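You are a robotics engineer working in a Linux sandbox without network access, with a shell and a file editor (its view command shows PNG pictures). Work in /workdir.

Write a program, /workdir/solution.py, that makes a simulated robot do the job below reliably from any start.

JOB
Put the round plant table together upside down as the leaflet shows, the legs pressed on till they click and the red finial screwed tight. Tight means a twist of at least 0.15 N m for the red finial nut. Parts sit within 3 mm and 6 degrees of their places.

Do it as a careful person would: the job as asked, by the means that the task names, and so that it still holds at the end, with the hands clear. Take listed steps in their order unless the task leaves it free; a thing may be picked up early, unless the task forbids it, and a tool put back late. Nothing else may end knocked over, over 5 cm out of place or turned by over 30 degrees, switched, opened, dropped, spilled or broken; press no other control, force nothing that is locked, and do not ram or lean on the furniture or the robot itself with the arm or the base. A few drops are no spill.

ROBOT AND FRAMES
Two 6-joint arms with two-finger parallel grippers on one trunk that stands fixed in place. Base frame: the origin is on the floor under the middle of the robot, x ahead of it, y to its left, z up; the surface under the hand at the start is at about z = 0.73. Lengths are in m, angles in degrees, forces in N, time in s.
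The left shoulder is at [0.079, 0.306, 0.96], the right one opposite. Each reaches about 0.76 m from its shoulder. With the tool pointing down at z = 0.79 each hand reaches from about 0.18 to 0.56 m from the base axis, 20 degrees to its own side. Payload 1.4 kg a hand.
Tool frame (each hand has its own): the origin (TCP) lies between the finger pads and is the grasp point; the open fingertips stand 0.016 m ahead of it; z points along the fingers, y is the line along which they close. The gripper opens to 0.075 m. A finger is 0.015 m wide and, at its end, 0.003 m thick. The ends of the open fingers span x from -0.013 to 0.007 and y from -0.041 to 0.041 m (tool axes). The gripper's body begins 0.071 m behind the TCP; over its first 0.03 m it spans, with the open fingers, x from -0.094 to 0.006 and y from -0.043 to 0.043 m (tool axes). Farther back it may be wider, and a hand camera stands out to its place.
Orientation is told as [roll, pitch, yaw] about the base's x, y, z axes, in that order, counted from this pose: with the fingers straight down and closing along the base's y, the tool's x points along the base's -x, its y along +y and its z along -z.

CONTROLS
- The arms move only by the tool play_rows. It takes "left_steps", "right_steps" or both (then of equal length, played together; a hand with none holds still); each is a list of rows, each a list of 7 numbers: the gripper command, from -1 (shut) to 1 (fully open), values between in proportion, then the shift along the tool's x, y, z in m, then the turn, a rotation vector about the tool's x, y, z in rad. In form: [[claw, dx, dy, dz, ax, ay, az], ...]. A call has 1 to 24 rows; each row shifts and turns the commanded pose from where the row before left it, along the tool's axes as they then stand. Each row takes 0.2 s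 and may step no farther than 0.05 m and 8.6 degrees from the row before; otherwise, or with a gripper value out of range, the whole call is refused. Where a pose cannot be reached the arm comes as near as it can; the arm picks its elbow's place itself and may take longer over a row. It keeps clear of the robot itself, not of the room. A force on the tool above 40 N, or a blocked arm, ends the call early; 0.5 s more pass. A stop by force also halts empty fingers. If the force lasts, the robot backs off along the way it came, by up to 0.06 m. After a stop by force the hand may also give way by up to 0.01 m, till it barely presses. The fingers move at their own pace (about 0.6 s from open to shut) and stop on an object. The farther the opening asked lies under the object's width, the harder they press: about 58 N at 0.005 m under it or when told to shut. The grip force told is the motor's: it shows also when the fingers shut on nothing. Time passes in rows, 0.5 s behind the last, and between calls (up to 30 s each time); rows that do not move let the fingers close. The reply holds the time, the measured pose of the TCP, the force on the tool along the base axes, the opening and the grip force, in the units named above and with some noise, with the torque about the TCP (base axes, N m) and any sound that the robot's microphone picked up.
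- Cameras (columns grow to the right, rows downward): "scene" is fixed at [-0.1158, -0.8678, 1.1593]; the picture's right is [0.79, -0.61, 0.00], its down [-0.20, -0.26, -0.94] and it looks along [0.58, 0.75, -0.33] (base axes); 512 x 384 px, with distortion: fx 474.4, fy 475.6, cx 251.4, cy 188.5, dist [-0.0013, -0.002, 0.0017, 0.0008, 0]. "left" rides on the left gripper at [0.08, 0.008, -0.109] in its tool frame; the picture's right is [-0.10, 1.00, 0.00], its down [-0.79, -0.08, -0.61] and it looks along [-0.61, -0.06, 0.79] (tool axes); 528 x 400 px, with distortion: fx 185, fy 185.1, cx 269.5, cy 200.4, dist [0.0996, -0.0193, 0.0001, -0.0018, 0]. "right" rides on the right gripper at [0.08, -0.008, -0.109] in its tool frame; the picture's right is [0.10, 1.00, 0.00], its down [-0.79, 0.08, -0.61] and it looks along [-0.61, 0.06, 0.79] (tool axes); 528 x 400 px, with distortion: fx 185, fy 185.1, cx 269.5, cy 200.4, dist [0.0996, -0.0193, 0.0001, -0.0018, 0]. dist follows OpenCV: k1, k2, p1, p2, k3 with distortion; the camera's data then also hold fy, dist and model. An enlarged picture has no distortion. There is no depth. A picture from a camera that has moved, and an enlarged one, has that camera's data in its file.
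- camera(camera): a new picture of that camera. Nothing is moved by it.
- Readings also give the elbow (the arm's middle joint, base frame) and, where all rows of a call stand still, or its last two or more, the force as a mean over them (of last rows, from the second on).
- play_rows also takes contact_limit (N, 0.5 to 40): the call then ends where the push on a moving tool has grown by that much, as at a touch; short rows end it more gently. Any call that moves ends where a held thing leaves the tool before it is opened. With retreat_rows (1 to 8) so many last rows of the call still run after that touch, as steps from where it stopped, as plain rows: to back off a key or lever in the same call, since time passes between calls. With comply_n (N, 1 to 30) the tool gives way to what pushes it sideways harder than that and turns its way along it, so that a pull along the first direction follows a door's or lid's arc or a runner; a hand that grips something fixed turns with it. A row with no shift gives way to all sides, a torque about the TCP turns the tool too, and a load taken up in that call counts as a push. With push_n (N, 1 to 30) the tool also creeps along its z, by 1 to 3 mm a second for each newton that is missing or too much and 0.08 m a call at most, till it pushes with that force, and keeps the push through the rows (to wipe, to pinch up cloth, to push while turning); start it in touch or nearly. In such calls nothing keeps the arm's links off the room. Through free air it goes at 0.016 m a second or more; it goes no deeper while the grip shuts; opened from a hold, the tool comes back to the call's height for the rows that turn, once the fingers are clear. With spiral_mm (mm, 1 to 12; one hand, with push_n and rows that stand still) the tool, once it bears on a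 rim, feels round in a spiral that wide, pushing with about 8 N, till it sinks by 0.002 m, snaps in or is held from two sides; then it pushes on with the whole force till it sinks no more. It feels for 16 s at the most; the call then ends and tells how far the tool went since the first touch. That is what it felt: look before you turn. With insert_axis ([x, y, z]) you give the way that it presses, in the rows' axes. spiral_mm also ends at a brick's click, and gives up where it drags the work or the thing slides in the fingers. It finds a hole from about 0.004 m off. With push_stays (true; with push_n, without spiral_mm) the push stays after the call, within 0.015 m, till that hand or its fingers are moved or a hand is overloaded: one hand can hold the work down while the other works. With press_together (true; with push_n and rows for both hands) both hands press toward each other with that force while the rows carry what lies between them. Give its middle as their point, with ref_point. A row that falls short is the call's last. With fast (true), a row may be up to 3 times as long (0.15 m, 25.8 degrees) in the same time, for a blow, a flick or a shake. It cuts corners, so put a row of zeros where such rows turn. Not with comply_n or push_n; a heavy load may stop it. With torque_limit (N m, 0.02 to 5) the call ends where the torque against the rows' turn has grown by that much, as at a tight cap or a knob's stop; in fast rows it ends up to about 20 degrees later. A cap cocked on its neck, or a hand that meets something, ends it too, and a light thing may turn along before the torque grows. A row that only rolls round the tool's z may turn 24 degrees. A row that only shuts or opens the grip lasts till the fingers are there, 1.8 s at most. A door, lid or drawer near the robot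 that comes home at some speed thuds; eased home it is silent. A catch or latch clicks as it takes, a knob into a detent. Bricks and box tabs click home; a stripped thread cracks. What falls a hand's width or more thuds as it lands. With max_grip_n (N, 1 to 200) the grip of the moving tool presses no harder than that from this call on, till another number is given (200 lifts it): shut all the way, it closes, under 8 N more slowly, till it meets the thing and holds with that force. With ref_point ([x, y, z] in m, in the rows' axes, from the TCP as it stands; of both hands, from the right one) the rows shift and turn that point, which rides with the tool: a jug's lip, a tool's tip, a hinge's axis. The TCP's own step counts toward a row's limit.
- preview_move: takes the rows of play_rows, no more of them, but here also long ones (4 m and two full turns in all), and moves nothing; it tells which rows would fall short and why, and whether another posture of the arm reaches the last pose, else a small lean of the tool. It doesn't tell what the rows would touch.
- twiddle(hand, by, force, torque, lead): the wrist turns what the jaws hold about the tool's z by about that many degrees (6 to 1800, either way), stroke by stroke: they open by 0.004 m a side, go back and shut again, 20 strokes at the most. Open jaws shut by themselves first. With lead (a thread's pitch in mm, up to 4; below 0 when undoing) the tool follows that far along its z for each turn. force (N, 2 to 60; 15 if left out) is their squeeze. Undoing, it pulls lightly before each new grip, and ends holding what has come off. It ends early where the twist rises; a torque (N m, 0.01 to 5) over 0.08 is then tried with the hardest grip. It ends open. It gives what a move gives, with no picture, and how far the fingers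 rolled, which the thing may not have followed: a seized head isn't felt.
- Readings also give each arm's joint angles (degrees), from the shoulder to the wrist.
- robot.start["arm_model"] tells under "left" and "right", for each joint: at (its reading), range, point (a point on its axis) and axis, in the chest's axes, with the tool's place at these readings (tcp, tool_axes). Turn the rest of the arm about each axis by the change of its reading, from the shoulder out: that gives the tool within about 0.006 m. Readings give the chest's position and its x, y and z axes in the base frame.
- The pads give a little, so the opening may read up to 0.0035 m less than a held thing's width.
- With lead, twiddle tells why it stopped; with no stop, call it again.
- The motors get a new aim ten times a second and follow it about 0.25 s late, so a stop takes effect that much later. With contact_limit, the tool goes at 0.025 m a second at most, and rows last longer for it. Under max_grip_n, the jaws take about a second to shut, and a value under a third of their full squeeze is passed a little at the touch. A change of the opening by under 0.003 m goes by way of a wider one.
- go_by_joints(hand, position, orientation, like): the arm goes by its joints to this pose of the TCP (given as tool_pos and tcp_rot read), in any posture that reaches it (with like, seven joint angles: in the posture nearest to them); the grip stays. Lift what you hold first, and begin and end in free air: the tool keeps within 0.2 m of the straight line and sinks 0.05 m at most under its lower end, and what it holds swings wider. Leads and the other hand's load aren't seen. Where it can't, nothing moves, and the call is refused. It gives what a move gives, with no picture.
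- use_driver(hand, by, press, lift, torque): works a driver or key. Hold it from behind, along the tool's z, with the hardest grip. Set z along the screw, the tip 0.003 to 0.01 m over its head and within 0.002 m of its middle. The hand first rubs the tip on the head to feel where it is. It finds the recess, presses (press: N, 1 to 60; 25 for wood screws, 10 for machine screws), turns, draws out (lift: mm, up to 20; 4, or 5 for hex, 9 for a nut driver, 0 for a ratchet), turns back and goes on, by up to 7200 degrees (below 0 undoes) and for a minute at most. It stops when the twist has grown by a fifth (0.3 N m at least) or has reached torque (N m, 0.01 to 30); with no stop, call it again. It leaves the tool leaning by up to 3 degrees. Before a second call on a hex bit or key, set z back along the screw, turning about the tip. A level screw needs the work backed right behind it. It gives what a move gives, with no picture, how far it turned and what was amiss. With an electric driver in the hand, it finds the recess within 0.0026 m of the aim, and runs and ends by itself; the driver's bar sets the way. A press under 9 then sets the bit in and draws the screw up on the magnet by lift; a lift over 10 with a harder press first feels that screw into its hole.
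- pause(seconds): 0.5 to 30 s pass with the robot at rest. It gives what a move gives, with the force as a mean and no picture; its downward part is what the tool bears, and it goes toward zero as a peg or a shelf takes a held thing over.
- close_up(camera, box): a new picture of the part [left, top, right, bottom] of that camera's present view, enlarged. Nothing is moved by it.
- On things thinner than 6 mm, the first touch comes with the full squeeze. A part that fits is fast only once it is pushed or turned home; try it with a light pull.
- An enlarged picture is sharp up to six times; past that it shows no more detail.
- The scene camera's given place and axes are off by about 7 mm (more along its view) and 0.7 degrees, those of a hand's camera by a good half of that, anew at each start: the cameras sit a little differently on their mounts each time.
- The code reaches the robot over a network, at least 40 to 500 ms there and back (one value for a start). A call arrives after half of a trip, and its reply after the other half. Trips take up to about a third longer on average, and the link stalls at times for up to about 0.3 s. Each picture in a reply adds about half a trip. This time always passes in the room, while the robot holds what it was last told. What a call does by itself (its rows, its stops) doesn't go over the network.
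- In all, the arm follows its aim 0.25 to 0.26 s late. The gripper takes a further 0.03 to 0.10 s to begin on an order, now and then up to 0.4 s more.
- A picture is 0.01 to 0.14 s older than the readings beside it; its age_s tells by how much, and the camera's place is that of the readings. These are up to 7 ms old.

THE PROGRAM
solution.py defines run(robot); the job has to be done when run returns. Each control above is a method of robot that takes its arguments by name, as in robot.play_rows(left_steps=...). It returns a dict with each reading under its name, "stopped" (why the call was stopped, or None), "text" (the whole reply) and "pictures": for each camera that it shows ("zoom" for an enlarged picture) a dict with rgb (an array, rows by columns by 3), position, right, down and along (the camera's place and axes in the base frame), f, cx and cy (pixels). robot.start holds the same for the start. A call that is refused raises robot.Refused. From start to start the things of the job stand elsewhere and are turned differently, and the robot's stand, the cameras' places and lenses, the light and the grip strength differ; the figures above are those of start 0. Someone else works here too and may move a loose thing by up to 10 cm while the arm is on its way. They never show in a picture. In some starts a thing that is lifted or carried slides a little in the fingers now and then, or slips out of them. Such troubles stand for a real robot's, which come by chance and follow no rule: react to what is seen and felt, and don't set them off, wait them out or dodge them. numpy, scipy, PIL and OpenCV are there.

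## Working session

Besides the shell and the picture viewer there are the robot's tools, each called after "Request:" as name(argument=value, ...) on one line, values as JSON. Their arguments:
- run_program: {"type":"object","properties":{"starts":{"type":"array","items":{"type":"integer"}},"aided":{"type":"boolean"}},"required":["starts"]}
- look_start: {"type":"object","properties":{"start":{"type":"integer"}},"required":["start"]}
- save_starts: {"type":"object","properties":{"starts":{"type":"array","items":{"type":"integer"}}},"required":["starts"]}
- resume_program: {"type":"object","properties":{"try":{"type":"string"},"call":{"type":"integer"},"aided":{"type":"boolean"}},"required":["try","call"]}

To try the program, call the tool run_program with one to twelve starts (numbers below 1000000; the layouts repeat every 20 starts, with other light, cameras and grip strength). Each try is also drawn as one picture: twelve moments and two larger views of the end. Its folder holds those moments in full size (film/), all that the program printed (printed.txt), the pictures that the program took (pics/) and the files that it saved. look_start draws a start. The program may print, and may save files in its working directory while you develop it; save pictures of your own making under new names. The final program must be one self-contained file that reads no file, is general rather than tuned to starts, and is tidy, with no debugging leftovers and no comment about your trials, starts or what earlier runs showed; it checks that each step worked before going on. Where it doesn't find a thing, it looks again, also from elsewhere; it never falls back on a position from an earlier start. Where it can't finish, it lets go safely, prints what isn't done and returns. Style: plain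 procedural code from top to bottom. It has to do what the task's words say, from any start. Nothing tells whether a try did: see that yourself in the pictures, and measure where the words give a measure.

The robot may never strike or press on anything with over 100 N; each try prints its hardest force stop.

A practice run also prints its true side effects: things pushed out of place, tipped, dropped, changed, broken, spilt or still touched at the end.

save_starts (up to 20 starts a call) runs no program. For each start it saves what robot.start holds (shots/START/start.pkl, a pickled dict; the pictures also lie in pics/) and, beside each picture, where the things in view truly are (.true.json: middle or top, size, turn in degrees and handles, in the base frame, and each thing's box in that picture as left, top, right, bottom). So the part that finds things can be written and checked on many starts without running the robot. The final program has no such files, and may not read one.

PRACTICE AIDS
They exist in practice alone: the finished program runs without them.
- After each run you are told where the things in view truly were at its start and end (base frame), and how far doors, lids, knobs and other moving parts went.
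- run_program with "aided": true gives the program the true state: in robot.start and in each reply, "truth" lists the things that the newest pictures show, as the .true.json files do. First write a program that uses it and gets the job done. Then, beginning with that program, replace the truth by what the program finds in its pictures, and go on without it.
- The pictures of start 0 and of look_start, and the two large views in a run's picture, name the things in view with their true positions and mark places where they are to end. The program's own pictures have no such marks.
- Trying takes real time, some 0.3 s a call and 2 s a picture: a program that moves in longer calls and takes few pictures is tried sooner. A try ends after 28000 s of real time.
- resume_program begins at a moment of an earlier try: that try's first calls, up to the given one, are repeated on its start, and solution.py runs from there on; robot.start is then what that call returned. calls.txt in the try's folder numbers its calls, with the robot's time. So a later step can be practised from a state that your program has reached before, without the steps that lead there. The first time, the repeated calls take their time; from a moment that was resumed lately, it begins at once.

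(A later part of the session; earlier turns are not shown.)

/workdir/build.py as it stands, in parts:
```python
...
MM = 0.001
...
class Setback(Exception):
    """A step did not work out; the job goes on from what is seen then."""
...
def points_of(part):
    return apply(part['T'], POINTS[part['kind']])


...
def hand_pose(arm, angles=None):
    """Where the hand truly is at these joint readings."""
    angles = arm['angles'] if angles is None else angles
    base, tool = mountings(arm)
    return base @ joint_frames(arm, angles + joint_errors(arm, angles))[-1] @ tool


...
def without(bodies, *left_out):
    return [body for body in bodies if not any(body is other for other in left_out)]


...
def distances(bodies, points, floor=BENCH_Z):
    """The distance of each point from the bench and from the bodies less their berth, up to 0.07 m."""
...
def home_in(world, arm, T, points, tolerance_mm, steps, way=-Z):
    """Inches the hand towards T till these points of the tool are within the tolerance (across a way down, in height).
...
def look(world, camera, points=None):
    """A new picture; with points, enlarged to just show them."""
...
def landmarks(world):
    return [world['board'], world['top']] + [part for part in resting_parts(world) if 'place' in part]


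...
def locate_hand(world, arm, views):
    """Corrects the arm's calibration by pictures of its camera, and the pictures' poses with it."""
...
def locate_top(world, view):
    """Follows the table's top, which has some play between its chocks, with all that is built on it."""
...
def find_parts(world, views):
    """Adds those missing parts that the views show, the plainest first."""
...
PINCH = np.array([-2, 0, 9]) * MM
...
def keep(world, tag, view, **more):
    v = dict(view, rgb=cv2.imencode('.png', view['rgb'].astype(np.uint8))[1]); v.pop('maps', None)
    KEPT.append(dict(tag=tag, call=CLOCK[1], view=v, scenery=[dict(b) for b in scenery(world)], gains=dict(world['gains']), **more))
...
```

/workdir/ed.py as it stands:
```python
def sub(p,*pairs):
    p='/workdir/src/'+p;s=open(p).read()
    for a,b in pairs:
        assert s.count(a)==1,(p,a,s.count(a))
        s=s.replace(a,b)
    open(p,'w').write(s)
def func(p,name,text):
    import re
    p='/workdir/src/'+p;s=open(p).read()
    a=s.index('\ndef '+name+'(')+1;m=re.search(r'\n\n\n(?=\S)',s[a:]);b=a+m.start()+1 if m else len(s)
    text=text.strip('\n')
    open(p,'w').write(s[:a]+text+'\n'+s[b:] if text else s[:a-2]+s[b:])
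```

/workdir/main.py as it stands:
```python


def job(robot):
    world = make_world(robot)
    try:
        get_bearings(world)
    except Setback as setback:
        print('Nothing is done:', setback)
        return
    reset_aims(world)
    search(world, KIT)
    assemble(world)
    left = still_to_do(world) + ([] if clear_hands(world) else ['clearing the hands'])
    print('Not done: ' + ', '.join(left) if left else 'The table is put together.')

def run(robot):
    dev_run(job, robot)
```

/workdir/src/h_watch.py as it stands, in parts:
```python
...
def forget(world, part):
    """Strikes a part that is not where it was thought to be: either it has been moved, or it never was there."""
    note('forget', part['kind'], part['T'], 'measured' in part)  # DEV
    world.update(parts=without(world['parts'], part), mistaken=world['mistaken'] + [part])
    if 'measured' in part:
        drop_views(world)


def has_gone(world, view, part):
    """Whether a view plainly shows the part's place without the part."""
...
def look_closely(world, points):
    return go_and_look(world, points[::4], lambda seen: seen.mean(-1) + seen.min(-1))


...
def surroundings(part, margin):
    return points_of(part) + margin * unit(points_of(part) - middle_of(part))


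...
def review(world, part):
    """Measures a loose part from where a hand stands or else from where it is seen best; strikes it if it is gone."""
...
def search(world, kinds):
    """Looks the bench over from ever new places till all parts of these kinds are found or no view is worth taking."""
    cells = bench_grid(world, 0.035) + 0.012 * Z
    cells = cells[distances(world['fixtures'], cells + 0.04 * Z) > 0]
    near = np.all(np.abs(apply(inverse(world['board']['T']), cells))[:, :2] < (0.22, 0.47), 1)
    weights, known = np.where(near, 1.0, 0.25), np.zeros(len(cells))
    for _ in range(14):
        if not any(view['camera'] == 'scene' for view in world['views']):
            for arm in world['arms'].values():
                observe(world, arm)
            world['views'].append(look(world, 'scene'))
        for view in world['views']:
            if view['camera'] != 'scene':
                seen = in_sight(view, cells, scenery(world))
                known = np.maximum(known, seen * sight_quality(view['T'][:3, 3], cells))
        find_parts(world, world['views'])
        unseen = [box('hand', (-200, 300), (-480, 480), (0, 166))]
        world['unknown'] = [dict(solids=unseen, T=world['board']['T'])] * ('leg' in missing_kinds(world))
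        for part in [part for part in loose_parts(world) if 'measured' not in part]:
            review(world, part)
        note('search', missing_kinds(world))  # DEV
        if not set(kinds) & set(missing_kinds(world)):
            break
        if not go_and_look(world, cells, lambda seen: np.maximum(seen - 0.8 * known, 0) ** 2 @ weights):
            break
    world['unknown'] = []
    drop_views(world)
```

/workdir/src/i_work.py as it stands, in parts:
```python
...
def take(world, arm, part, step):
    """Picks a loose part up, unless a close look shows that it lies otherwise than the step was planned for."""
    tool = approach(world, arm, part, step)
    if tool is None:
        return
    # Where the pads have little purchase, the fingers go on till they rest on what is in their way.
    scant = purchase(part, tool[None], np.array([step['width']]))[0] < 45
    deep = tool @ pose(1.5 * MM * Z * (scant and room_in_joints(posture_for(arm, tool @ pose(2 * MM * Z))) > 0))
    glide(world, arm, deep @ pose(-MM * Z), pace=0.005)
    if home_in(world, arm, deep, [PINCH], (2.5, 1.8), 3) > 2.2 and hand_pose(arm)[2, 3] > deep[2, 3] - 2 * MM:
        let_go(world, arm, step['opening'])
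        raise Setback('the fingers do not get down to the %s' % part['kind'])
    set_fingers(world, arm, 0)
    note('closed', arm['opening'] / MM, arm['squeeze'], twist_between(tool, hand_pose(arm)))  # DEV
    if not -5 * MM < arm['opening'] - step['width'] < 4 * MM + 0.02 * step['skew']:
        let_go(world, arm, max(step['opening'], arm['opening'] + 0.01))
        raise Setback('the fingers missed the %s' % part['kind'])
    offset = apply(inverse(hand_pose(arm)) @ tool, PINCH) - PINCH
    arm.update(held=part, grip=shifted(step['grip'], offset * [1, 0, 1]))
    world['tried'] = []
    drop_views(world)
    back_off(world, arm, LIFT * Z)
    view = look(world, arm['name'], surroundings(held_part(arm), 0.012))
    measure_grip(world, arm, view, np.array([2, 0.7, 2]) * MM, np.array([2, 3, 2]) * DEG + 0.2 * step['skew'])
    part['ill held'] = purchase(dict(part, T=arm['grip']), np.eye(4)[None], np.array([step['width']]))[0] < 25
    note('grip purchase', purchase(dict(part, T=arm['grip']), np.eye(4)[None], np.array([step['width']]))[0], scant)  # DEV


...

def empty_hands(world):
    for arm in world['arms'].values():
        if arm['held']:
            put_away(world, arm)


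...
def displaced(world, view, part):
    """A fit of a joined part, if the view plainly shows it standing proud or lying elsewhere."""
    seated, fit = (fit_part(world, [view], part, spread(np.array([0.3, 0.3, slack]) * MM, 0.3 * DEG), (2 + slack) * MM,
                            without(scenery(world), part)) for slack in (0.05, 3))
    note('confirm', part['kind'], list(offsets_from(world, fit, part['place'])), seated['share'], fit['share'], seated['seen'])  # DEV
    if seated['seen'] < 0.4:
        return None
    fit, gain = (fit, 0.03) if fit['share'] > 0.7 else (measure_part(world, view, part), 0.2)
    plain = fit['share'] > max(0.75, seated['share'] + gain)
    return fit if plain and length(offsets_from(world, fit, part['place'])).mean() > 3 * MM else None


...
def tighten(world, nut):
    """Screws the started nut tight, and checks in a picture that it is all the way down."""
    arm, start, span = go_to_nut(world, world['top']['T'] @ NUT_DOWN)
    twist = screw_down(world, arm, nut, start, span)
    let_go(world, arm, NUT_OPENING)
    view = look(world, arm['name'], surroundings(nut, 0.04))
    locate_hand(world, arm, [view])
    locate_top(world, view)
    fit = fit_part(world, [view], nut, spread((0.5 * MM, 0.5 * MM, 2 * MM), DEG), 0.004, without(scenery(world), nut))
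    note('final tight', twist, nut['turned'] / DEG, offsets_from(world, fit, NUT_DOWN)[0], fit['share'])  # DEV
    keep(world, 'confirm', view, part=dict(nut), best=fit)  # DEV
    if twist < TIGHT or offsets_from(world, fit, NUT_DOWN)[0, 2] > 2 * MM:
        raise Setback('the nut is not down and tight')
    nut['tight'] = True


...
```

```bash
cd /workdir && cat > /tmp/e.py <<'E'
from ed import *
func('i_work.py','inspect','''def view_in_place(world, parts, arm=None):
    """A close picture of joined parts: from where this arm's hand stands, else from where they are seen best."""
    for _ in range(3):
        arm = arm or look_closely(world, np.vstack([points_of(part) for part in parts]))
        view = arm and look(world, arm['name'], np.vstack([surroundings(part, 0.05) for part in parts]))
        if view and locate_hand(world, arm, [view]):
            locate_top(world, view)
            return view
        arm = None
    raise Setback('there is no good view of the %s in its place' % parts[0]['kind'])


def inspect(world, parts, arm=None):
    """Checks that joined parts and the rails next to them sit; what two pictures show amiss counts as loose again."""
    first = view_in_place(world, parts, arm)
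    rails = [rail for rail in without(landmarks(world), *parts)
             if rail['kind'] == 'rail' and distances(parts, points_of(rail)).min() < 0.01]
    keep(world, 'confirm', first, part=dict(parts[0]), best=dict(parts[0]))  # DEV
    for part in [part for part in parts if 'clicked' not in part] + rails:
        if not displaced(world, first, part) and not has_gone(world, first, part):
            continue
        second = view_in_place(world, [part])
        fit = displaced(world, second, part)
        keep(world, 'second', second, part=dict(part), best=fit or dict(part)); print('(second look)')  # DEV
        if fit:
            print('The %s is not in its place.' % part['kind'])
            part.update(fit)
            del part['place']
        elif has_gone(world, second, part):
            forget(world, part)
''')
sub('i_work.py',("""    if seated['seen'] < 0.4:
        return None""","""    if seated['seen'] < 0.6:
        return None"""),
("""    view = look(world, arm['name'], surroundings(nut, 0.04))
    locate_hand(world, arm, [view])
    locate_top(world, view)
""","""    view = view_in_place(world, [nut], arm)
"""),
("""            empty_hands(world)
            raise Setback('no grip""","""            empty_hands(world)
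            review(world, part)
            raise Setback('no grip"""),
("""    if home_in(world, arm, deep, [PINCH], (2.5, 1.8), 3) > 2.2 and hand_pose(arm)[2, 3] > deep[2, 3] - 2 * MM:
""","""    miss = home_in(world, arm, deep, [PINCH], (2.5, 1.8), 3)
    if miss > (2.2 if scant else 3) and hand_pose(arm)[2, 3] > deep[2, 3] - 2 * MM:
"""))
sub('h_watch.py',("""    for _ in range(14):
        if not any(view['camera']""","""    for attempt in range(14):
        if not any(view['camera']"""),
("""        find_parts(world, world['views'])
""","""        find_parts(world, world['views'])
        if attempt > 1:
            # A part that has been moved meanwhile is at odds with the older pictures.
            find_parts(world, world['views'][-2:])
"""))
E
PYTHONPATH=/workdir python3 /tmp/e.py; ./mk.sh main.py; grep -c " search " runs/030_*/notes.txt
```

```text
runs/030_start200/notes.txt:10
runs/030_start201/notes.txt:3
runs/030_start202/notes.txt:13
runs/030_start203/notes.txt:4
runs/030_start204/notes.txt:4
runs/030_start205/notes.txt:3
runs/030_start206/notes.txt:3
runs/030_start207/notes.txt:1
runs/030_start208/notes.txt:6
runs/030_start209/notes.txt:3
```

Request:
run_program(starts=[210,211,212,213,214,215,216,217,218,219], aided=true)

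```text
start 210: the program ran to its end; ended at 810 s after 524 calls; force stops 0; side effects: none; picture: runs/031_start210/film.png
truly, at the start (base frame, m): walnut apron rail middle [0.424, -0.305, 0.754], turned -80.0 degrees; walnut bun foot middle [0.297, 0.187, 0.749], turned 85.0 degrees; walnut apron rail middle [0.567, -0.505, 0.751], turned -28.0 degrees; walnut bun foot middle [0.578, 0.242, 0.74], turned -5.0 degrees; walnut apron rail middle [0.227, -0.332, 0.75], turned -38.0 degrees; walnut bun foot middle [0.579, 0.111, 0.74], turned -61.0 degrees; walnut apron rail middle [0.603, -0.375, 0.745], turned 84.0 degrees; walnut bun foot middle [0.353, 0.283, 0.749], turned -129.0 degrees; stretcher with the stud middle [0.37, -0.355, 0.756], turned -90.0 degrees; stretcher with the middle hole middle [0.305, -0.355, 0.753], turned -90.0 degrees; turned table leg middle [0.49, 0.265, 0.817], turned -90.0 degrees; turned table leg middle [0.49, 0.203, 0.817], turned -90.0 degrees; turned table leg middle [0.49, 0.141, 0.817], turned -90.0 degrees; turned table leg middle [0.49, 0.079, 0.817], turned -90.0 degrees; red finial nut middle [0.226, 0.0, 0.739], turned -175.0 degrees; round plant table top middle [0.405, -0.09, 0.755], turned -90.0 degrees
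truly, at the end (base frame, m): walnut apron rail middle [0.403, -0.029, 0.77], turned 180.0 degrees; walnut bun foot middle [0.463, -0.149, 0.912], turned 40.0 degrees; walnut apron rail middle [0.404, -0.149, 0.77], turned 0.0 degrees; walnut bun foot middle [0.463, -0.029, 0.912], turned -66.0 degrees; walnut apron rail middle [0.463, -0.089, 0.77], turned -90.0 degrees; walnut bun foot middle [0.343, -0.029, 0.912], turned -62.0 degrees; walnut apron rail middle [0.343, -0.09, 0.77], turned 90.0 degrees; walnut bun foot middle [0.343, -0.149, 0.912], turned 95.0 degrees; stretcher with the stud middle [0.404, -0.089, 0.9], turned 45.0 degrees; stretcher with the middle hole middle [0.404, -0.089, 0.896], turned 135.0 degrees; turned table leg middle [0.464, -0.149, 0.833], turned 133.0 degrees; turned table leg middle [0.344, -0.149, 0.833], turned -90.0 degrees; turned table leg middle [0.463, -0.029, 0.833], turned 135.0 degrees; turned table leg middle [0.343, -0.029, 0.833], turned -90.0 degrees; red finial nut middle [0.404, -0.089, 0.911], turned 55.0 degrees; yellow cloth middle [0.56, 0.429, 0.746], its own corners [[0.547, 0.525, 0.731], [0.475, 0.428, 0.731], [0.547, 0.339, 0.738], [0.656, 0.505, 0.732]], 30% lying open
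The table is put together.
calls 524 pics 135 real 1365 cpu 106 MB 266

start 211: the program ran to its end; ended at 965 s after 550 calls; force stops 0; side effects: none; picture: runs/031_start211/film.png
truly, at the start (base frame, m): walnut apron rail middle [0.211, -0.339, 0.745], turned -98.0 degrees; walnut bun foot middle [0.394, 0.224, 0.749], turned -53.0 degrees; walnut apron rail middle [0.485, -0.448, 0.754], turned 87.0 degrees; walnut bun foot middle [0.475, 0.336, 0.74], turned 177.0 degrees; walnut apron rail middle [0.552, -0.328, 0.754], turned 175.0 degrees; walnut bun foot middle [0.58, 0.007, 0.74], turned -62.0 degrees; walnut apron rail middle [0.573, -0.466, 0.751], turned 175.0 degrees; walnut bun foot middle [0.276, 0.247, 0.749], turned -47.0 degrees; stretcher with the stud middle [0.37, -0.355, 0.756], turned -90.0 degrees; stretcher with the middle hole middle [0.305, -0.355, 0.753], turned -90.0 degrees; turned table leg middle [0.49, 0.265, 0.817], turned -90.0 degrees; turned table leg middle [0.49, 0.203, 0.817], turned -90.0 degrees; turned table leg middle [0.49, 0.141, 0.817], turned -90.0 degrees; turned table leg middle [0.49, 0.079, 0.817], turned -90.0 degrees; red finial nut middle [0.584, -0.04, 0.739], turned 179.0 degrees; yellow cloth middle [0.56, 0.429, 0.746], its own corners [[0.547, 0.525, 0.731], [0.475, 0.428, 0.731], [0.547, 0.339, 0.738], [0.656, 0.505, 0.732]], 30% lying open
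truly, at the end (base frame, m): walnut apron rail middle [0.465, -0.09, 0.77], turned -90.0 degrees; walnut bun foot middle [0.345, -0.15, 0.912], turned -38.0 degrees; walnut apron rail middle [0.405, -0.03, 0.77], turned -180.0 degrees; walnut bun foot middle [0.465, -0.03, 0.912], turned 178.0 degrees; walnut apron rail middle [0.405, -0.15, 0.77], turned -180.0 degrees; walnut bun foot middle [0.345, -0.03, 0.912], turned -60.0 degrees; walnut apron rail middle [0.345, -0.091, 0.77], turned -90.0 degrees; walnut bun foot middle [0.465, -0.15, 0.912], turned 163.0 degrees; stretcher with the stud middle [0.406, -0.09, 0.9], turned 45.0 degrees; stretcher with the middle hole middle [0.406, -0.09, 0.896], turned -45.0 degrees; turned table leg middle [0.465, -0.15, 0.833], turned -119.0 degrees; turned table leg middle [0.345, -0.15, 0.833], turned -45.0 degrees; turned table leg middle [0.465, -0.03, 0.833], turned 166.0 degrees; turned table leg middle [0.345, -0.03, 0.833], turned -91.0 degrees; red finial nut middle [0.406, -0.09, 0.911], turned -159.0 degrees
Setback: out of the left arm's reach
Setback: the fingers missed the foot
Setback: no clear way for the right arm
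Setback: the foot is not seen where it was
The table is put together.
calls 550 pics 141 real 1570 cpu 113 MB 275

start 212: the program ran to its end; ended at 526 s after 367 calls; force stops 0; side effects: none; picture: runs/031_start212/film.png
truly, at the start (base frame, m): walnut apron rail middle [0.49, -0.32, 0.754], turned -114.0 degrees; walnut bun foot middle [0.42, 0.227, 0.749], turned 143.0 degrees; walnut apron rail middle [0.337, -0.359, 0.745], turned -85.0 degrees; walnut bun foot middle [0.43, 0.324, 0.743], turned -70.0 degrees; walnut apron rail middle [0.721, -0.381, 0.745], turned -144.0 degrees; walnut bun foot middle [0.489, 0.244, 0.749], turned -140.0 degrees; walnut apron rail middle [0.525, -0.465, 0.754], turned 0.0 degrees; walnut bun foot middle [0.673, 0.178, 0.74], turned -165.0 degrees; stretcher with the stud middle [0.384, -0.244, 0.748], turned 177.0 degrees; stretcher with the middle hole middle [0.397, -0.381, 0.753], turned 85.0 degrees; turned table leg middle [0.59, 0.265, 0.817], turned -90.0 degrees; turned table leg middle [0.59, 0.203, 0.817], turned -90.0 degrees; turned table leg middle [0.59, 0.141, 0.817], turned -90.0 degrees; turned table leg middle [0.59, 0.079, 0.817], turned -90.0 degrees; red finial nut middle [0.486, 0.365, 0.739], turned -147.0 degrees; round plant table top middle [0.505, -0.09, 0.755], turned -90.0 degrees
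truly, at the end (base frame, m): walnut apron rail middle [0.506, -0.031, 0.77], turned 180.0 degrees; walnut bun foot middle [0.42, 0.227, 0.749], turned 143.0 degrees; walnut apron rail middle [0.565, -0.091, 0.77], turned 89.0 degrees; walnut bun foot middle [0.43, 0.324, 0.743], turned -71.0 degrees; walnut apron rail middle [0.445, -0.091, 0.77], turned -90.0 degrees; walnut bun foot middle [0.489, 0.244, 0.749], turned -140.0 degrees; walnut apron rail middle [0.505, -0.151, 0.77], turned 0.0 degrees; walnut bun foot middle [0.673, 0.178, 0.74], turned -165.0 degrees; stretcher with the stud middle [0.504, -0.091, 0.9], turned -135.0 degrees; stretcher with the middle hole middle [0.505, -0.091, 0.896], turned -45.0 degrees; turned table leg middle [0.565, -0.151, 0.833], turned 149.0 degrees; turned table leg middle [0.565, -0.031, 0.833], turned -165.0 degrees; turned table leg middle [0.445, -0.15, 0.833], turned -91.0 degrees; turned table leg middle [0.445, -0.03, 0.833], turned -91.0 degrees; red finial nut middle [0.396, 0.032, 0.748], turned -96.0 degrees
Setback: out of the left arm's reach
Setback: out of the left arm's reach
Setback: out of the left arm's reach
Setback: out of the left arm's reach
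Setback: out of the left arm's reach
Setback: out of the left arm's reach
Setback: out of the left arm's reach
Not done: nut, tightening, foot, foot, foot, foot
calls 367 pics 97 real 810 cpu 57 MB 240

start 213: the program ran to its end; ended at 834 s after 546 calls; force stops 0; side effects: none; picture: runs/031_start213/film.png
truly, at the start (base frame, m): walnut apron rail middle [0.58, -0.214, 0.745], turned 81.0 degrees; walnut bun foot middle [0.548, 0.161, 0.749], turned -36.0 degrees; walnut apron rail middle [0.588, -0.427, 0.75], turned -19.0 degrees; walnut bun foot middle [0.572, 0.106, 0.74], turned 104.0 degrees; walnut apron rail middle [0.45, -0.295, 0.754], turned -90.0 degrees; walnut bun foot middle [0.275, 0.131, 0.749], turned 93.0 degrees; walnut apron rail middle [0.214, -0.343, 0.75], turned 27.0 degrees; walnut bun foot middle [0.412, -0.247, 0.749], turned -180.0 degrees; stretcher with the stud middle [0.39, -0.377, 0.753], turned -77.0 degrees; stretcher with the middle hole middle [0.315, -0.341, 0.753], turned -95.0 degrees; turned table leg middle [0.49, 0.265, 0.817], turned -90.0 degrees; turned table leg middle [0.49, 0.203, 0.817], turned -90.0 degrees; turned table leg middle [0.49, 0.141, 0.817], turned -90.0 degrees; turned table leg middle [0.49, 0.079, 0.817], turned -90.0 degrees; round plant table top middle [0.405, -0.09, 0.755], turned -90.0 degrees; plant table parts board middle [0.405, -0.09, 0.74], turned -90.0 degrees
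truly, at the end (base frame, m): walnut apron rail middle [0.404, -0.149, 0.77], turned 179.0 degrees; walnut bun foot middle [0.344, -0.149, 0.912], turned -81.0 degrees; walnut apron rail middle [0.344, -0.089, 0.77], turned 90.0 degrees; walnut bun foot middle [0.344, -0.028, 0.912], turned 59.0 degrees; walnut apron rail middle [0.404, -0.029, 0.77], turned 180.0 degrees; walnut bun foot middle [0.464, -0.15, 0.912], turned 108.0 degrees; walnut apron rail middle [0.464, -0.089, 0.77], turned 89.0 degrees; walnut bun foot middle [0.465, -0.029, 0.912], turned -149.0 degrees; stretcher with the stud middle [0.404, -0.089, 0.9], turned 44.0 degrees; stretcher with the middle hole middle [0.404, -0.089, 0.896], turned 134.0 degrees; turned table leg middle [0.464, -0.149, 0.833], turned 166.0 degrees; turned table leg middle [0.344, -0.149, 0.833], turned -74.0 degrees; turned table leg middle [0.464, -0.029, 0.833], turned -165.0 degrees; turned table leg middle [0.344, -0.029, 0.833], turned -90.0 degrees; red finial nut middle [0.404, -0.089, 0.911], turned -151.0 degrees
The table is put together.
calls 546 pics 125 real 1435 cpu 81 MB 283

start 214: the program ran to its end; ended at 1078 s after 728 calls; force stops 0; side effects: none; picture: runs/031_start214/film.png
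truly, at the start (base frame, m): walnut apron rail middle [0.588, -0.108, 0.736], turned -83.0 degrees; walnut bun foot middle [0.293, 0.091, 0.749], turned 0.0 degrees; walnut apron rail middle [0.249, -0.341, 0.753], turned 128.0 degrees; walnut bun foot middle [0.481, 0.376, 0.74], turned 171.0 degrees; walnut apron rail middle [0.583, 0.021, 0.736], turned 77.0 degrees; walnut bun foot middle [0.353, 0.198, 0.749], turned -91.0 degrees; walnut apron rail middle [0.579, -0.495, 0.736], turned -98.0 degrees; walnut bun foot middle [0.377, 0.095, 0.749], turned -117.0 degrees; stretcher with the stud middle [0.348, -0.337, 0.753], turned 91.0 degrees; stretcher with the middle hole middle [0.22, -0.101, 0.736], turned 79.0 degrees; turned table leg middle [0.49, 0.265, 0.817], turned -90.0 degrees; turned table leg middle [0.49, 0.203, 0.817], turned -90.0 degrees; turned table leg middle [0.49, 0.141, 0.817], turned -90.0 degrees; turned table leg middle [0.49, 0.079, 0.817], turned -90.0 degrees; red finial nut middle [0.279, 0.282, 0.748], turned -139.0 degrees; round plant table top middle [0.405, -0.09, 0.755], turned -90.0 degrees
truly, at the end (base frame, m): walnut apron rail middle [0.405, -0.15, 0.77], turned -178.0 degrees; walnut bun foot middle [0.345, -0.152, 0.912], turned 1.0 degrees; walnut apron rail middle [0.463, -0.088, 0.77], turned -88.0 degrees; walnut bun foot middle [0.341, -0.031, 0.912], turned 172.0 degrees; walnut apron rail middle [0.343, -0.092, 0.77], turned 92.0 degrees; walnut bun foot middle [0.465, -0.148, 0.912], turned -89.0 degrees; walnut apron rail middle [0.402, -0.03, 0.77], turned 2.0 degrees; walnut bun foot middle [0.461, -0.028, 0.912], turned -58.0 degrees; stretcher with the stud middle [0.403, -0.09, 0.9], turned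 -134.0 degrees; stretcher with the middle hole middle [0.403, -0.089, 0.896], turned 137.0 degrees; turned table leg middle [0.465, -0.148, 0.833], turned -58.0 degrees; turned table leg middle [0.345, -0.151, 0.833], turned -73.0 degrees; turned table leg middle [0.461, -0.028, 0.833], turned -70.0 degrees; turned table leg middle [0.341, -0.032, 0.833], turned -89.0 degrees; red finial nut middle [0.403, -0.09, 0.911], turned -124.0 degrees
Setback: the rail slipped out of the fingers
Setback: there is no good view of the nut in its place
Setback: there is no good view of the nut in its place
Setback: there is no good view of the nut in its place
Setback: there is no good view of the nut in its place
Setback: there is no good view of the nut in its place
Setback: there is no good view of the nut in its place
The table is put together.
calls 728 pics 203 real 1778 cpu 167 MB 254

start 215: the program ran to its end; ended at 856 s after 559 calls; force stops 0; side effects: none; picture: runs/031_start215/film.png
truly, at the start (base frame, m): walnut apron rail middle [0.551, -0.262, 0.754], turned 85.0 degrees; walnut bun foot middle [0.422, 0.337, 0.74], turned -131.0 degrees; walnut apron rail middle [0.576, -0.38, 0.751], turned -169.0 degrees; walnut bun foot middle [0.606, 0.18, 0.74], turned -134.0 degrees; walnut apron rail middle [0.267, -0.344, 0.754], turned -81.0 degrees; walnut bun foot middle [0.352, 0.339, 0.74], turned 25.0 degrees; walnut apron rail middle [0.59, -0.477, 0.736], turned 91.0 degrees; walnut bun foot middle [0.279, 0.205, 0.749], turned -103.0 degrees; stretcher with the stud middle [0.386, -0.359, 0.754], turned -103.0 degrees; stretcher with the middle hole middle [0.305, -0.355, 0.753], turned -90.0 degrees; turned table leg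 middle [0.49, 0.265, 0.817], turned -90.0 degrees; turned table leg middle [0.49, 0.203, 0.817], turned -90.0 degrees; turned table leg middle [0.49, 0.141, 0.817], turned -90.0 degrees; turned table leg middle [0.49, 0.079, 0.817], turned -90.0 degrees; red finial nut middle [0.567, 0.232, 0.743], turned -18.0 degrees; round plant table top middle [0.405, -0.09, 0.755], turned -90.0 degrees
truly, at the end (base frame, m): walnut apron rail middle [0.405, -0.03, 0.77], turned 0.0 degrees; walnut bun foot middle [0.465, -0.03, 0.912], turned -131.0 degrees; walnut apron rail middle [0.404, -0.15, 0.77], turned -180.0 degrees; walnut bun foot middle [0.345, -0.03, 0.912], turned -134.0 degrees; walnut apron rail middle [0.465, -0.091, 0.77], turned -90.0 degrees; walnut bun foot middle [0.345, -0.15, 0.912], turned 69.0 degrees; walnut apron rail middle [0.345, -0.091, 0.77], turned 90.0 degrees; walnut bun foot middle [0.465, -0.151, 0.912], turned 151.0 degrees; stretcher with the stud middle [0.405, -0.091, 0.9], turned -135.0 degrees; stretcher with the middle hole middle [0.405, -0.09, 0.896], turned -45.0 degrees; turned table leg middle [0.465, -0.15, 0.833], turned -89.0 degrees; turned table leg middle [0.345, -0.15, 0.833], turned -60.0 degrees; turned table leg middle [0.465, -0.03, 0.833], turned -45.0 degrees; turned table leg middle [0.345, -0.03, 0.833], turned -89.0 degrees; red finial nut middle [0.405, -0.091, 0.911], turned -36.0 degrees
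The table is put together.
calls 559 pics 130 real 1345 cpu 91 MB 240

start 216: the program ran to its end; ended at 865 s after 520 calls; force stops 0; side effects: none; picture: runs/031_start216/film.png
truly, at the start (base frame, m): walnut apron rail middle [0.472, -0.372, 0.754], turned 178.0 degrees; walnut bun foot middle [0.312, 0.261, 0.749], turned 60.0 degrees; walnut apron rail middle [0.584, -0.48, 0.745], turned 85.0 degrees; walnut bun foot middle [0.443, 0.255, 0.749], turned 100.0 degrees; walnut apron rail middle [0.479, -0.276, 0.754], turned 94.0 degrees; walnut bun foot middle [0.304, 0.128, 0.749], turned 7.0 degrees; walnut apron rail middle [0.578, -0.378, 0.75], turned -132.0 degrees; walnut bun foot middle [0.263, 0.074, 0.749], turned 133.0 degrees; stretcher with the stud middle [0.376, -0.41, 0.756], turned -101.0 degrees; stretcher with the middle hole middle [0.305, -0.355, 0.753], turned -90.0 degrees; turned table leg middle [0.49, 0.265, 0.817], turned -90.0 degrees; turned table leg middle [0.49, 0.203, 0.817], turned -90.0 degrees; turned table leg middle [0.49, 0.141, 0.817], turned -90.0 degrees; turned table leg middle [0.49, 0.079, 0.817], turned -90.0 degrees; red finial nut middle [0.202, -0.235, 0.739], turned -85.0 degrees; yellow cloth middle [0.56, 0.429, 0.746], its own corners [[0.547, 0.525, 0.731], [0.475, 0.428, 0.731], [0.547, 0.339, 0.738], [0.656, 0.505, 0.732]], 30% lying open
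truly, at the end (base frame, m): walnut apron rail middle [0.464, -0.091, 0.77], turned -90.0 degrees; walnut bun foot middle [0.464, -0.151, 0.912], turned -75.0 degrees; walnut apron rail middle [0.344, -0.091, 0.77], turned 90.0 degrees; walnut bun foot middle [0.344, -0.031, 0.912], turned 105.0 degrees; walnut apron rail middle [0.405, -0.031, 0.77], turned 0.0 degrees; walnut bun foot middle [0.344, -0.151, 0.912], turned 173.0 degrees; walnut apron rail middle [0.404, -0.151, 0.77], turned -180.0 degrees; walnut bun foot middle [0.464, -0.03, 0.912], turned -137.0 degrees; stretcher with the stud middle [0.405, -0.091, 0.9], turned -135.0 degrees; stretcher with the middle hole middle [0.404, -0.091, 0.896], turned -45.0 degrees; turned table leg middle [0.465, -0.151, 0.833], turned -75.0 degrees; turned table leg middle [0.345, -0.151, 0.833], turned -75.0 degrees; turned table leg middle [0.464, -0.031, 0.833], turned -74.0 degrees; turned table leg middle [0.344, -0.031, 0.833], turned -90.0 degrees; red finial nut middle [0.405, -0.091, 0.911], turned 163.0 degrees
The table is put together.
calls 520 pics 124 real 1421 cpu 89 MB 249

start 217: the program ran to its end; ended at 913 s after 541 calls; force stops 0; side effects: none; picture: runs/031_start217/film.png
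truly, at the start (base frame, m): walnut apron rail middle [0.566, 0.109, 0.745], turned -28.0 degrees; walnut bun foot middle [0.353, 0.586, 0.749], turned -18.0 degrees; walnut apron rail middle [0.282, 0.175, 0.754], turned 84.0 degrees; walnut bun foot middle [0.229, 0.483, 0.74], turned -92.0 degrees; walnut apron rail middle [0.226, 0.247, 0.754], turned -83.0 degrees; walnut bun foot middle [0.3, 0.631, 0.749], turned -125.0 degrees; walnut apron rail middle [0.453, 0.24, 0.754], turned 166.0 degrees; walnut bun foot middle [0.243, 0.365, 0.749], turned -133.0 degrees; stretcher with the stud middle [0.325, 0.184, 0.756], turned 78.0 degrees; stretcher with the middle hole middle [0.253, 0.172, 0.753], turned -102.0 degrees; turned table leg middle [0.563, 0.739, 0.817], turned -102.0 degrees; turned table leg middle [0.55, 0.679, 0.817], turned -102.0 degrees; turned table leg middle [0.537, 0.618, 0.817], turned -102.0 degrees; turned table leg middle [0.524, 0.557, 0.817], turned -102.0 degrees; red finial nut middle [0.631, 0.76, 0.748], turned -174.0 degrees; round plant table top middle [0.406, 0.41, 0.755], turned -102.0 degrees
truly, at the end (base frame, m): walnut apron rail middle [0.346, 0.424, 0.77], turned 78.0 degrees; walnut bun foot middle [0.333, 0.365, 0.912], turned -30.0 degrees; walnut apron rail middle [0.418, 0.469, 0.77], turned -12.0 degrees; walnut bun foot middle [0.451, 0.339, 0.912], turned -74.0 degrees; walnut apron rail middle [0.464, 0.398, 0.77], turned 78.0 degrees; walnut bun foot middle [0.359, 0.482, 0.912], turned -2.0 degrees; walnut apron rail middle [0.393, 0.352, 0.77], turned 168.0 degrees; walnut bun foot middle [0.476, 0.456, 0.912], turned -161.0 degrees; stretcher with the stud middle [0.405, 0.41, 0.9], turned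 32.0 degrees; stretcher with the middle hole middle [0.405, 0.41, 0.896], turned -57.0 degrees; turned table leg middle [0.334, 0.365, 0.833], turned -87.0 degrees; turned table leg middle [0.359, 0.482, 0.833], turned -102.0 degrees; turned table leg middle [0.451, 0.339, 0.833], turned -103.0 degrees; turned table leg middle [0.476, 0.457, 0.833], turned -102.0 degrees; red finial nut middle [0.405, 0.41, 0.911], turned -119.0 degrees; round plant table top middle [0.405, 0.411, 0.755], turned -102.0 degrees
The table is put together.
calls 541 pics 132 real 1511 cpu 116 MB 251

start 218: the program ran to its end; ended at 946 s after 565 calls; force stops 0; side effects: none; picture: runs/031_start218/film.png
truly, at the start (base frame, m): walnut apron rail middle [0.574, -0.234, 0.75], turned 121.0 degrees; walnut bun foot middle [0.315, 0.303, 0.749], turned -40.0 degrees; walnut apron rail middle [0.42, -0.463, 0.754], turned 90.0 degrees; walnut bun foot middle [0.58, 0.099, 0.74], turned -23.0 degrees; walnut apron rail middle [0.431, -0.346, 0.754], turned 110.0 degrees; walnut bun foot middle [0.332, 0.232, 0.749], turned -105.0 degrees; walnut apron rail middle [0.487, -0.364, 0.754], turned 83.0 degrees; walnut bun foot middle [0.582, -0.069, 0.74], turned 32.0 degrees; stretcher with the stud middle [0.548, -0.436, 0.748], turned -77.0 degrees; stretcher with the middle hole middle [0.305, -0.355, 0.753], turned -90.0 degrees; turned table leg middle [0.49, 0.265, 0.817], turned -90.0 degrees; turned table leg middle [0.49, 0.203, 0.817], turned -90.0 degrees; turned table leg middle [0.49, 0.141, 0.817], turned -90.0 degrees; turned table leg middle [0.49, 0.079, 0.817], turned -90.0 degrees; red finial nut middle [0.443, 0.089, 0.748], turned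 -161.0 degrees; round plant table top middle [0.405, -0.09, 0.755], turned -90.0 degrees
truly, at the end (base frame, m): walnut apron rail middle [0.342, -0.089, 0.77], turned 89.0 degrees; walnut bun foot middle [0.462, -0.15, 0.912], turned 139.0 degrees; walnut apron rail middle [0.404, -0.029, 0.77], turned 180.0 degrees; walnut bun foot middle [0.463, -0.03, 0.912], turned -98.0 degrees; walnut apron rail middle [0.463, -0.09, 0.77], turned -91.0 degrees; walnut bun foot middle [0.342, -0.149, 0.912], turned -105.0 degrees; walnut apron rail middle [0.402, -0.149, 0.77], turned 0.0 degrees; walnut bun foot middle [0.343, -0.028, 0.912], turned -59.0 degrees; stretcher with the stud middle [0.402, -0.089, 0.9], turned 44.0 degrees; stretcher with the middle hole middle [0.403, -0.089, 0.896], turned -46.0 degrees; turned table leg middle [0.462, -0.15, 0.833], turned -76.0 degrees; turned table leg middle [0.342, -0.148, 0.833], turned -74.0 degrees; turned table leg middle [0.463, -0.03, 0.833], turned 180.0 degrees; turned table leg middle [0.343, -0.028, 0.833], turned -90.0 degrees; red finial nut middle [0.402, -0.089, 0.911], turned -98.0 degrees
The table is put together.
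calls 565 pics 133 real 1493 cpu 98 MB 256

start 219: the program ran to its end; ended at 882 s after 562 calls; force stops 0; side effects: none; picture: runs/031_start219/film.png
truly, at the start (base frame, m): walnut apron rail middle [0.576, -0.34, 0.736], turned -88.0 degrees; walnut bun foot middle [0.337, 0.238, 0.749], turned -143.0 degrees; walnut apron rail middle [0.425, -0.402, 0.754], turned 56.0 degrees; walnut bun foot middle [0.569, 0.311, 0.74], turned 103.0 degrees; walnut apron rail middle [0.207, -0.317, 0.745], turned -131.0 degrees; walnut bun foot middle [0.434, 0.136, 0.749], turned -87.0 degrees; walnut apron rail middle [0.662, -0.393, 0.745], turned -179.0 degrees; walnut bun foot middle [0.36, 0.073, 0.749], turned 22.0 degrees; stretcher with the stud middle [0.45, -0.255, 0.748], turned -2.0 degrees; stretcher with the middle hole middle [0.305, -0.355, 0.753], turned -90.0 degrees; turned table leg middle [0.49, 0.265, 0.817], turned -90.0 degrees; turned table leg middle [0.49, 0.203, 0.817], turned -90.0 degrees; turned table leg middle [0.49, 0.141, 0.817], turned -90.0 degrees; turned table leg middle [0.49, 0.079, 0.817], turned -90.0 degrees; red finial nut middle [0.202, 0.069, 0.739], turned -68.0 degrees; round plant table top middle [0.405, -0.09, 0.755], turned -90.0 degrees
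truly, at the end (base frame, m): walnut apron rail middle [0.403, -0.151, 0.77], turned 0.0 degrees; walnut bun foot middle [0.463, -0.151, 0.912], turned 83.0 degrees; walnut apron rail middle [0.403, -0.032, 0.77], turned 1.0 degrees; walnut bun foot middle [0.343, -0.031, 0.912], turned 6.0 degrees; walnut apron rail middle [0.463, -0.092, 0.77], turned -90.0 degrees; walnut bun foot middle [0.463, -0.031, 0.912], turned -88.0 degrees; walnut apron rail middle [0.343, -0.092, 0.77], turned -90.0 degrees; walnut bun foot middle [0.343, -0.152, 0.912], turned 21.0 degrees; stretcher with the stud middle [0.403, -0.091, 0.9], turned 45.0 degrees; stretcher with the middle hole middle [0.403, -0.091, 0.896], turned -45.0 degrees; turned table leg middle [0.463, -0.151, 0.833], turned 150.0 degrees; turned table leg middle [0.343, -0.151, 0.833], turned -89.0 degrees; turned table leg middle [0.463, -0.031, 0.833], turned -75.0 degrees; turned table leg middle [0.343, -0.031, 0.833], turned -90.0 degrees; red finial nut middle [0.403, -0.091, 0.911], turned 40.0 degrees
The table is put together.
calls 562 pics 134 real 1416 cpu 101 MB 264
```

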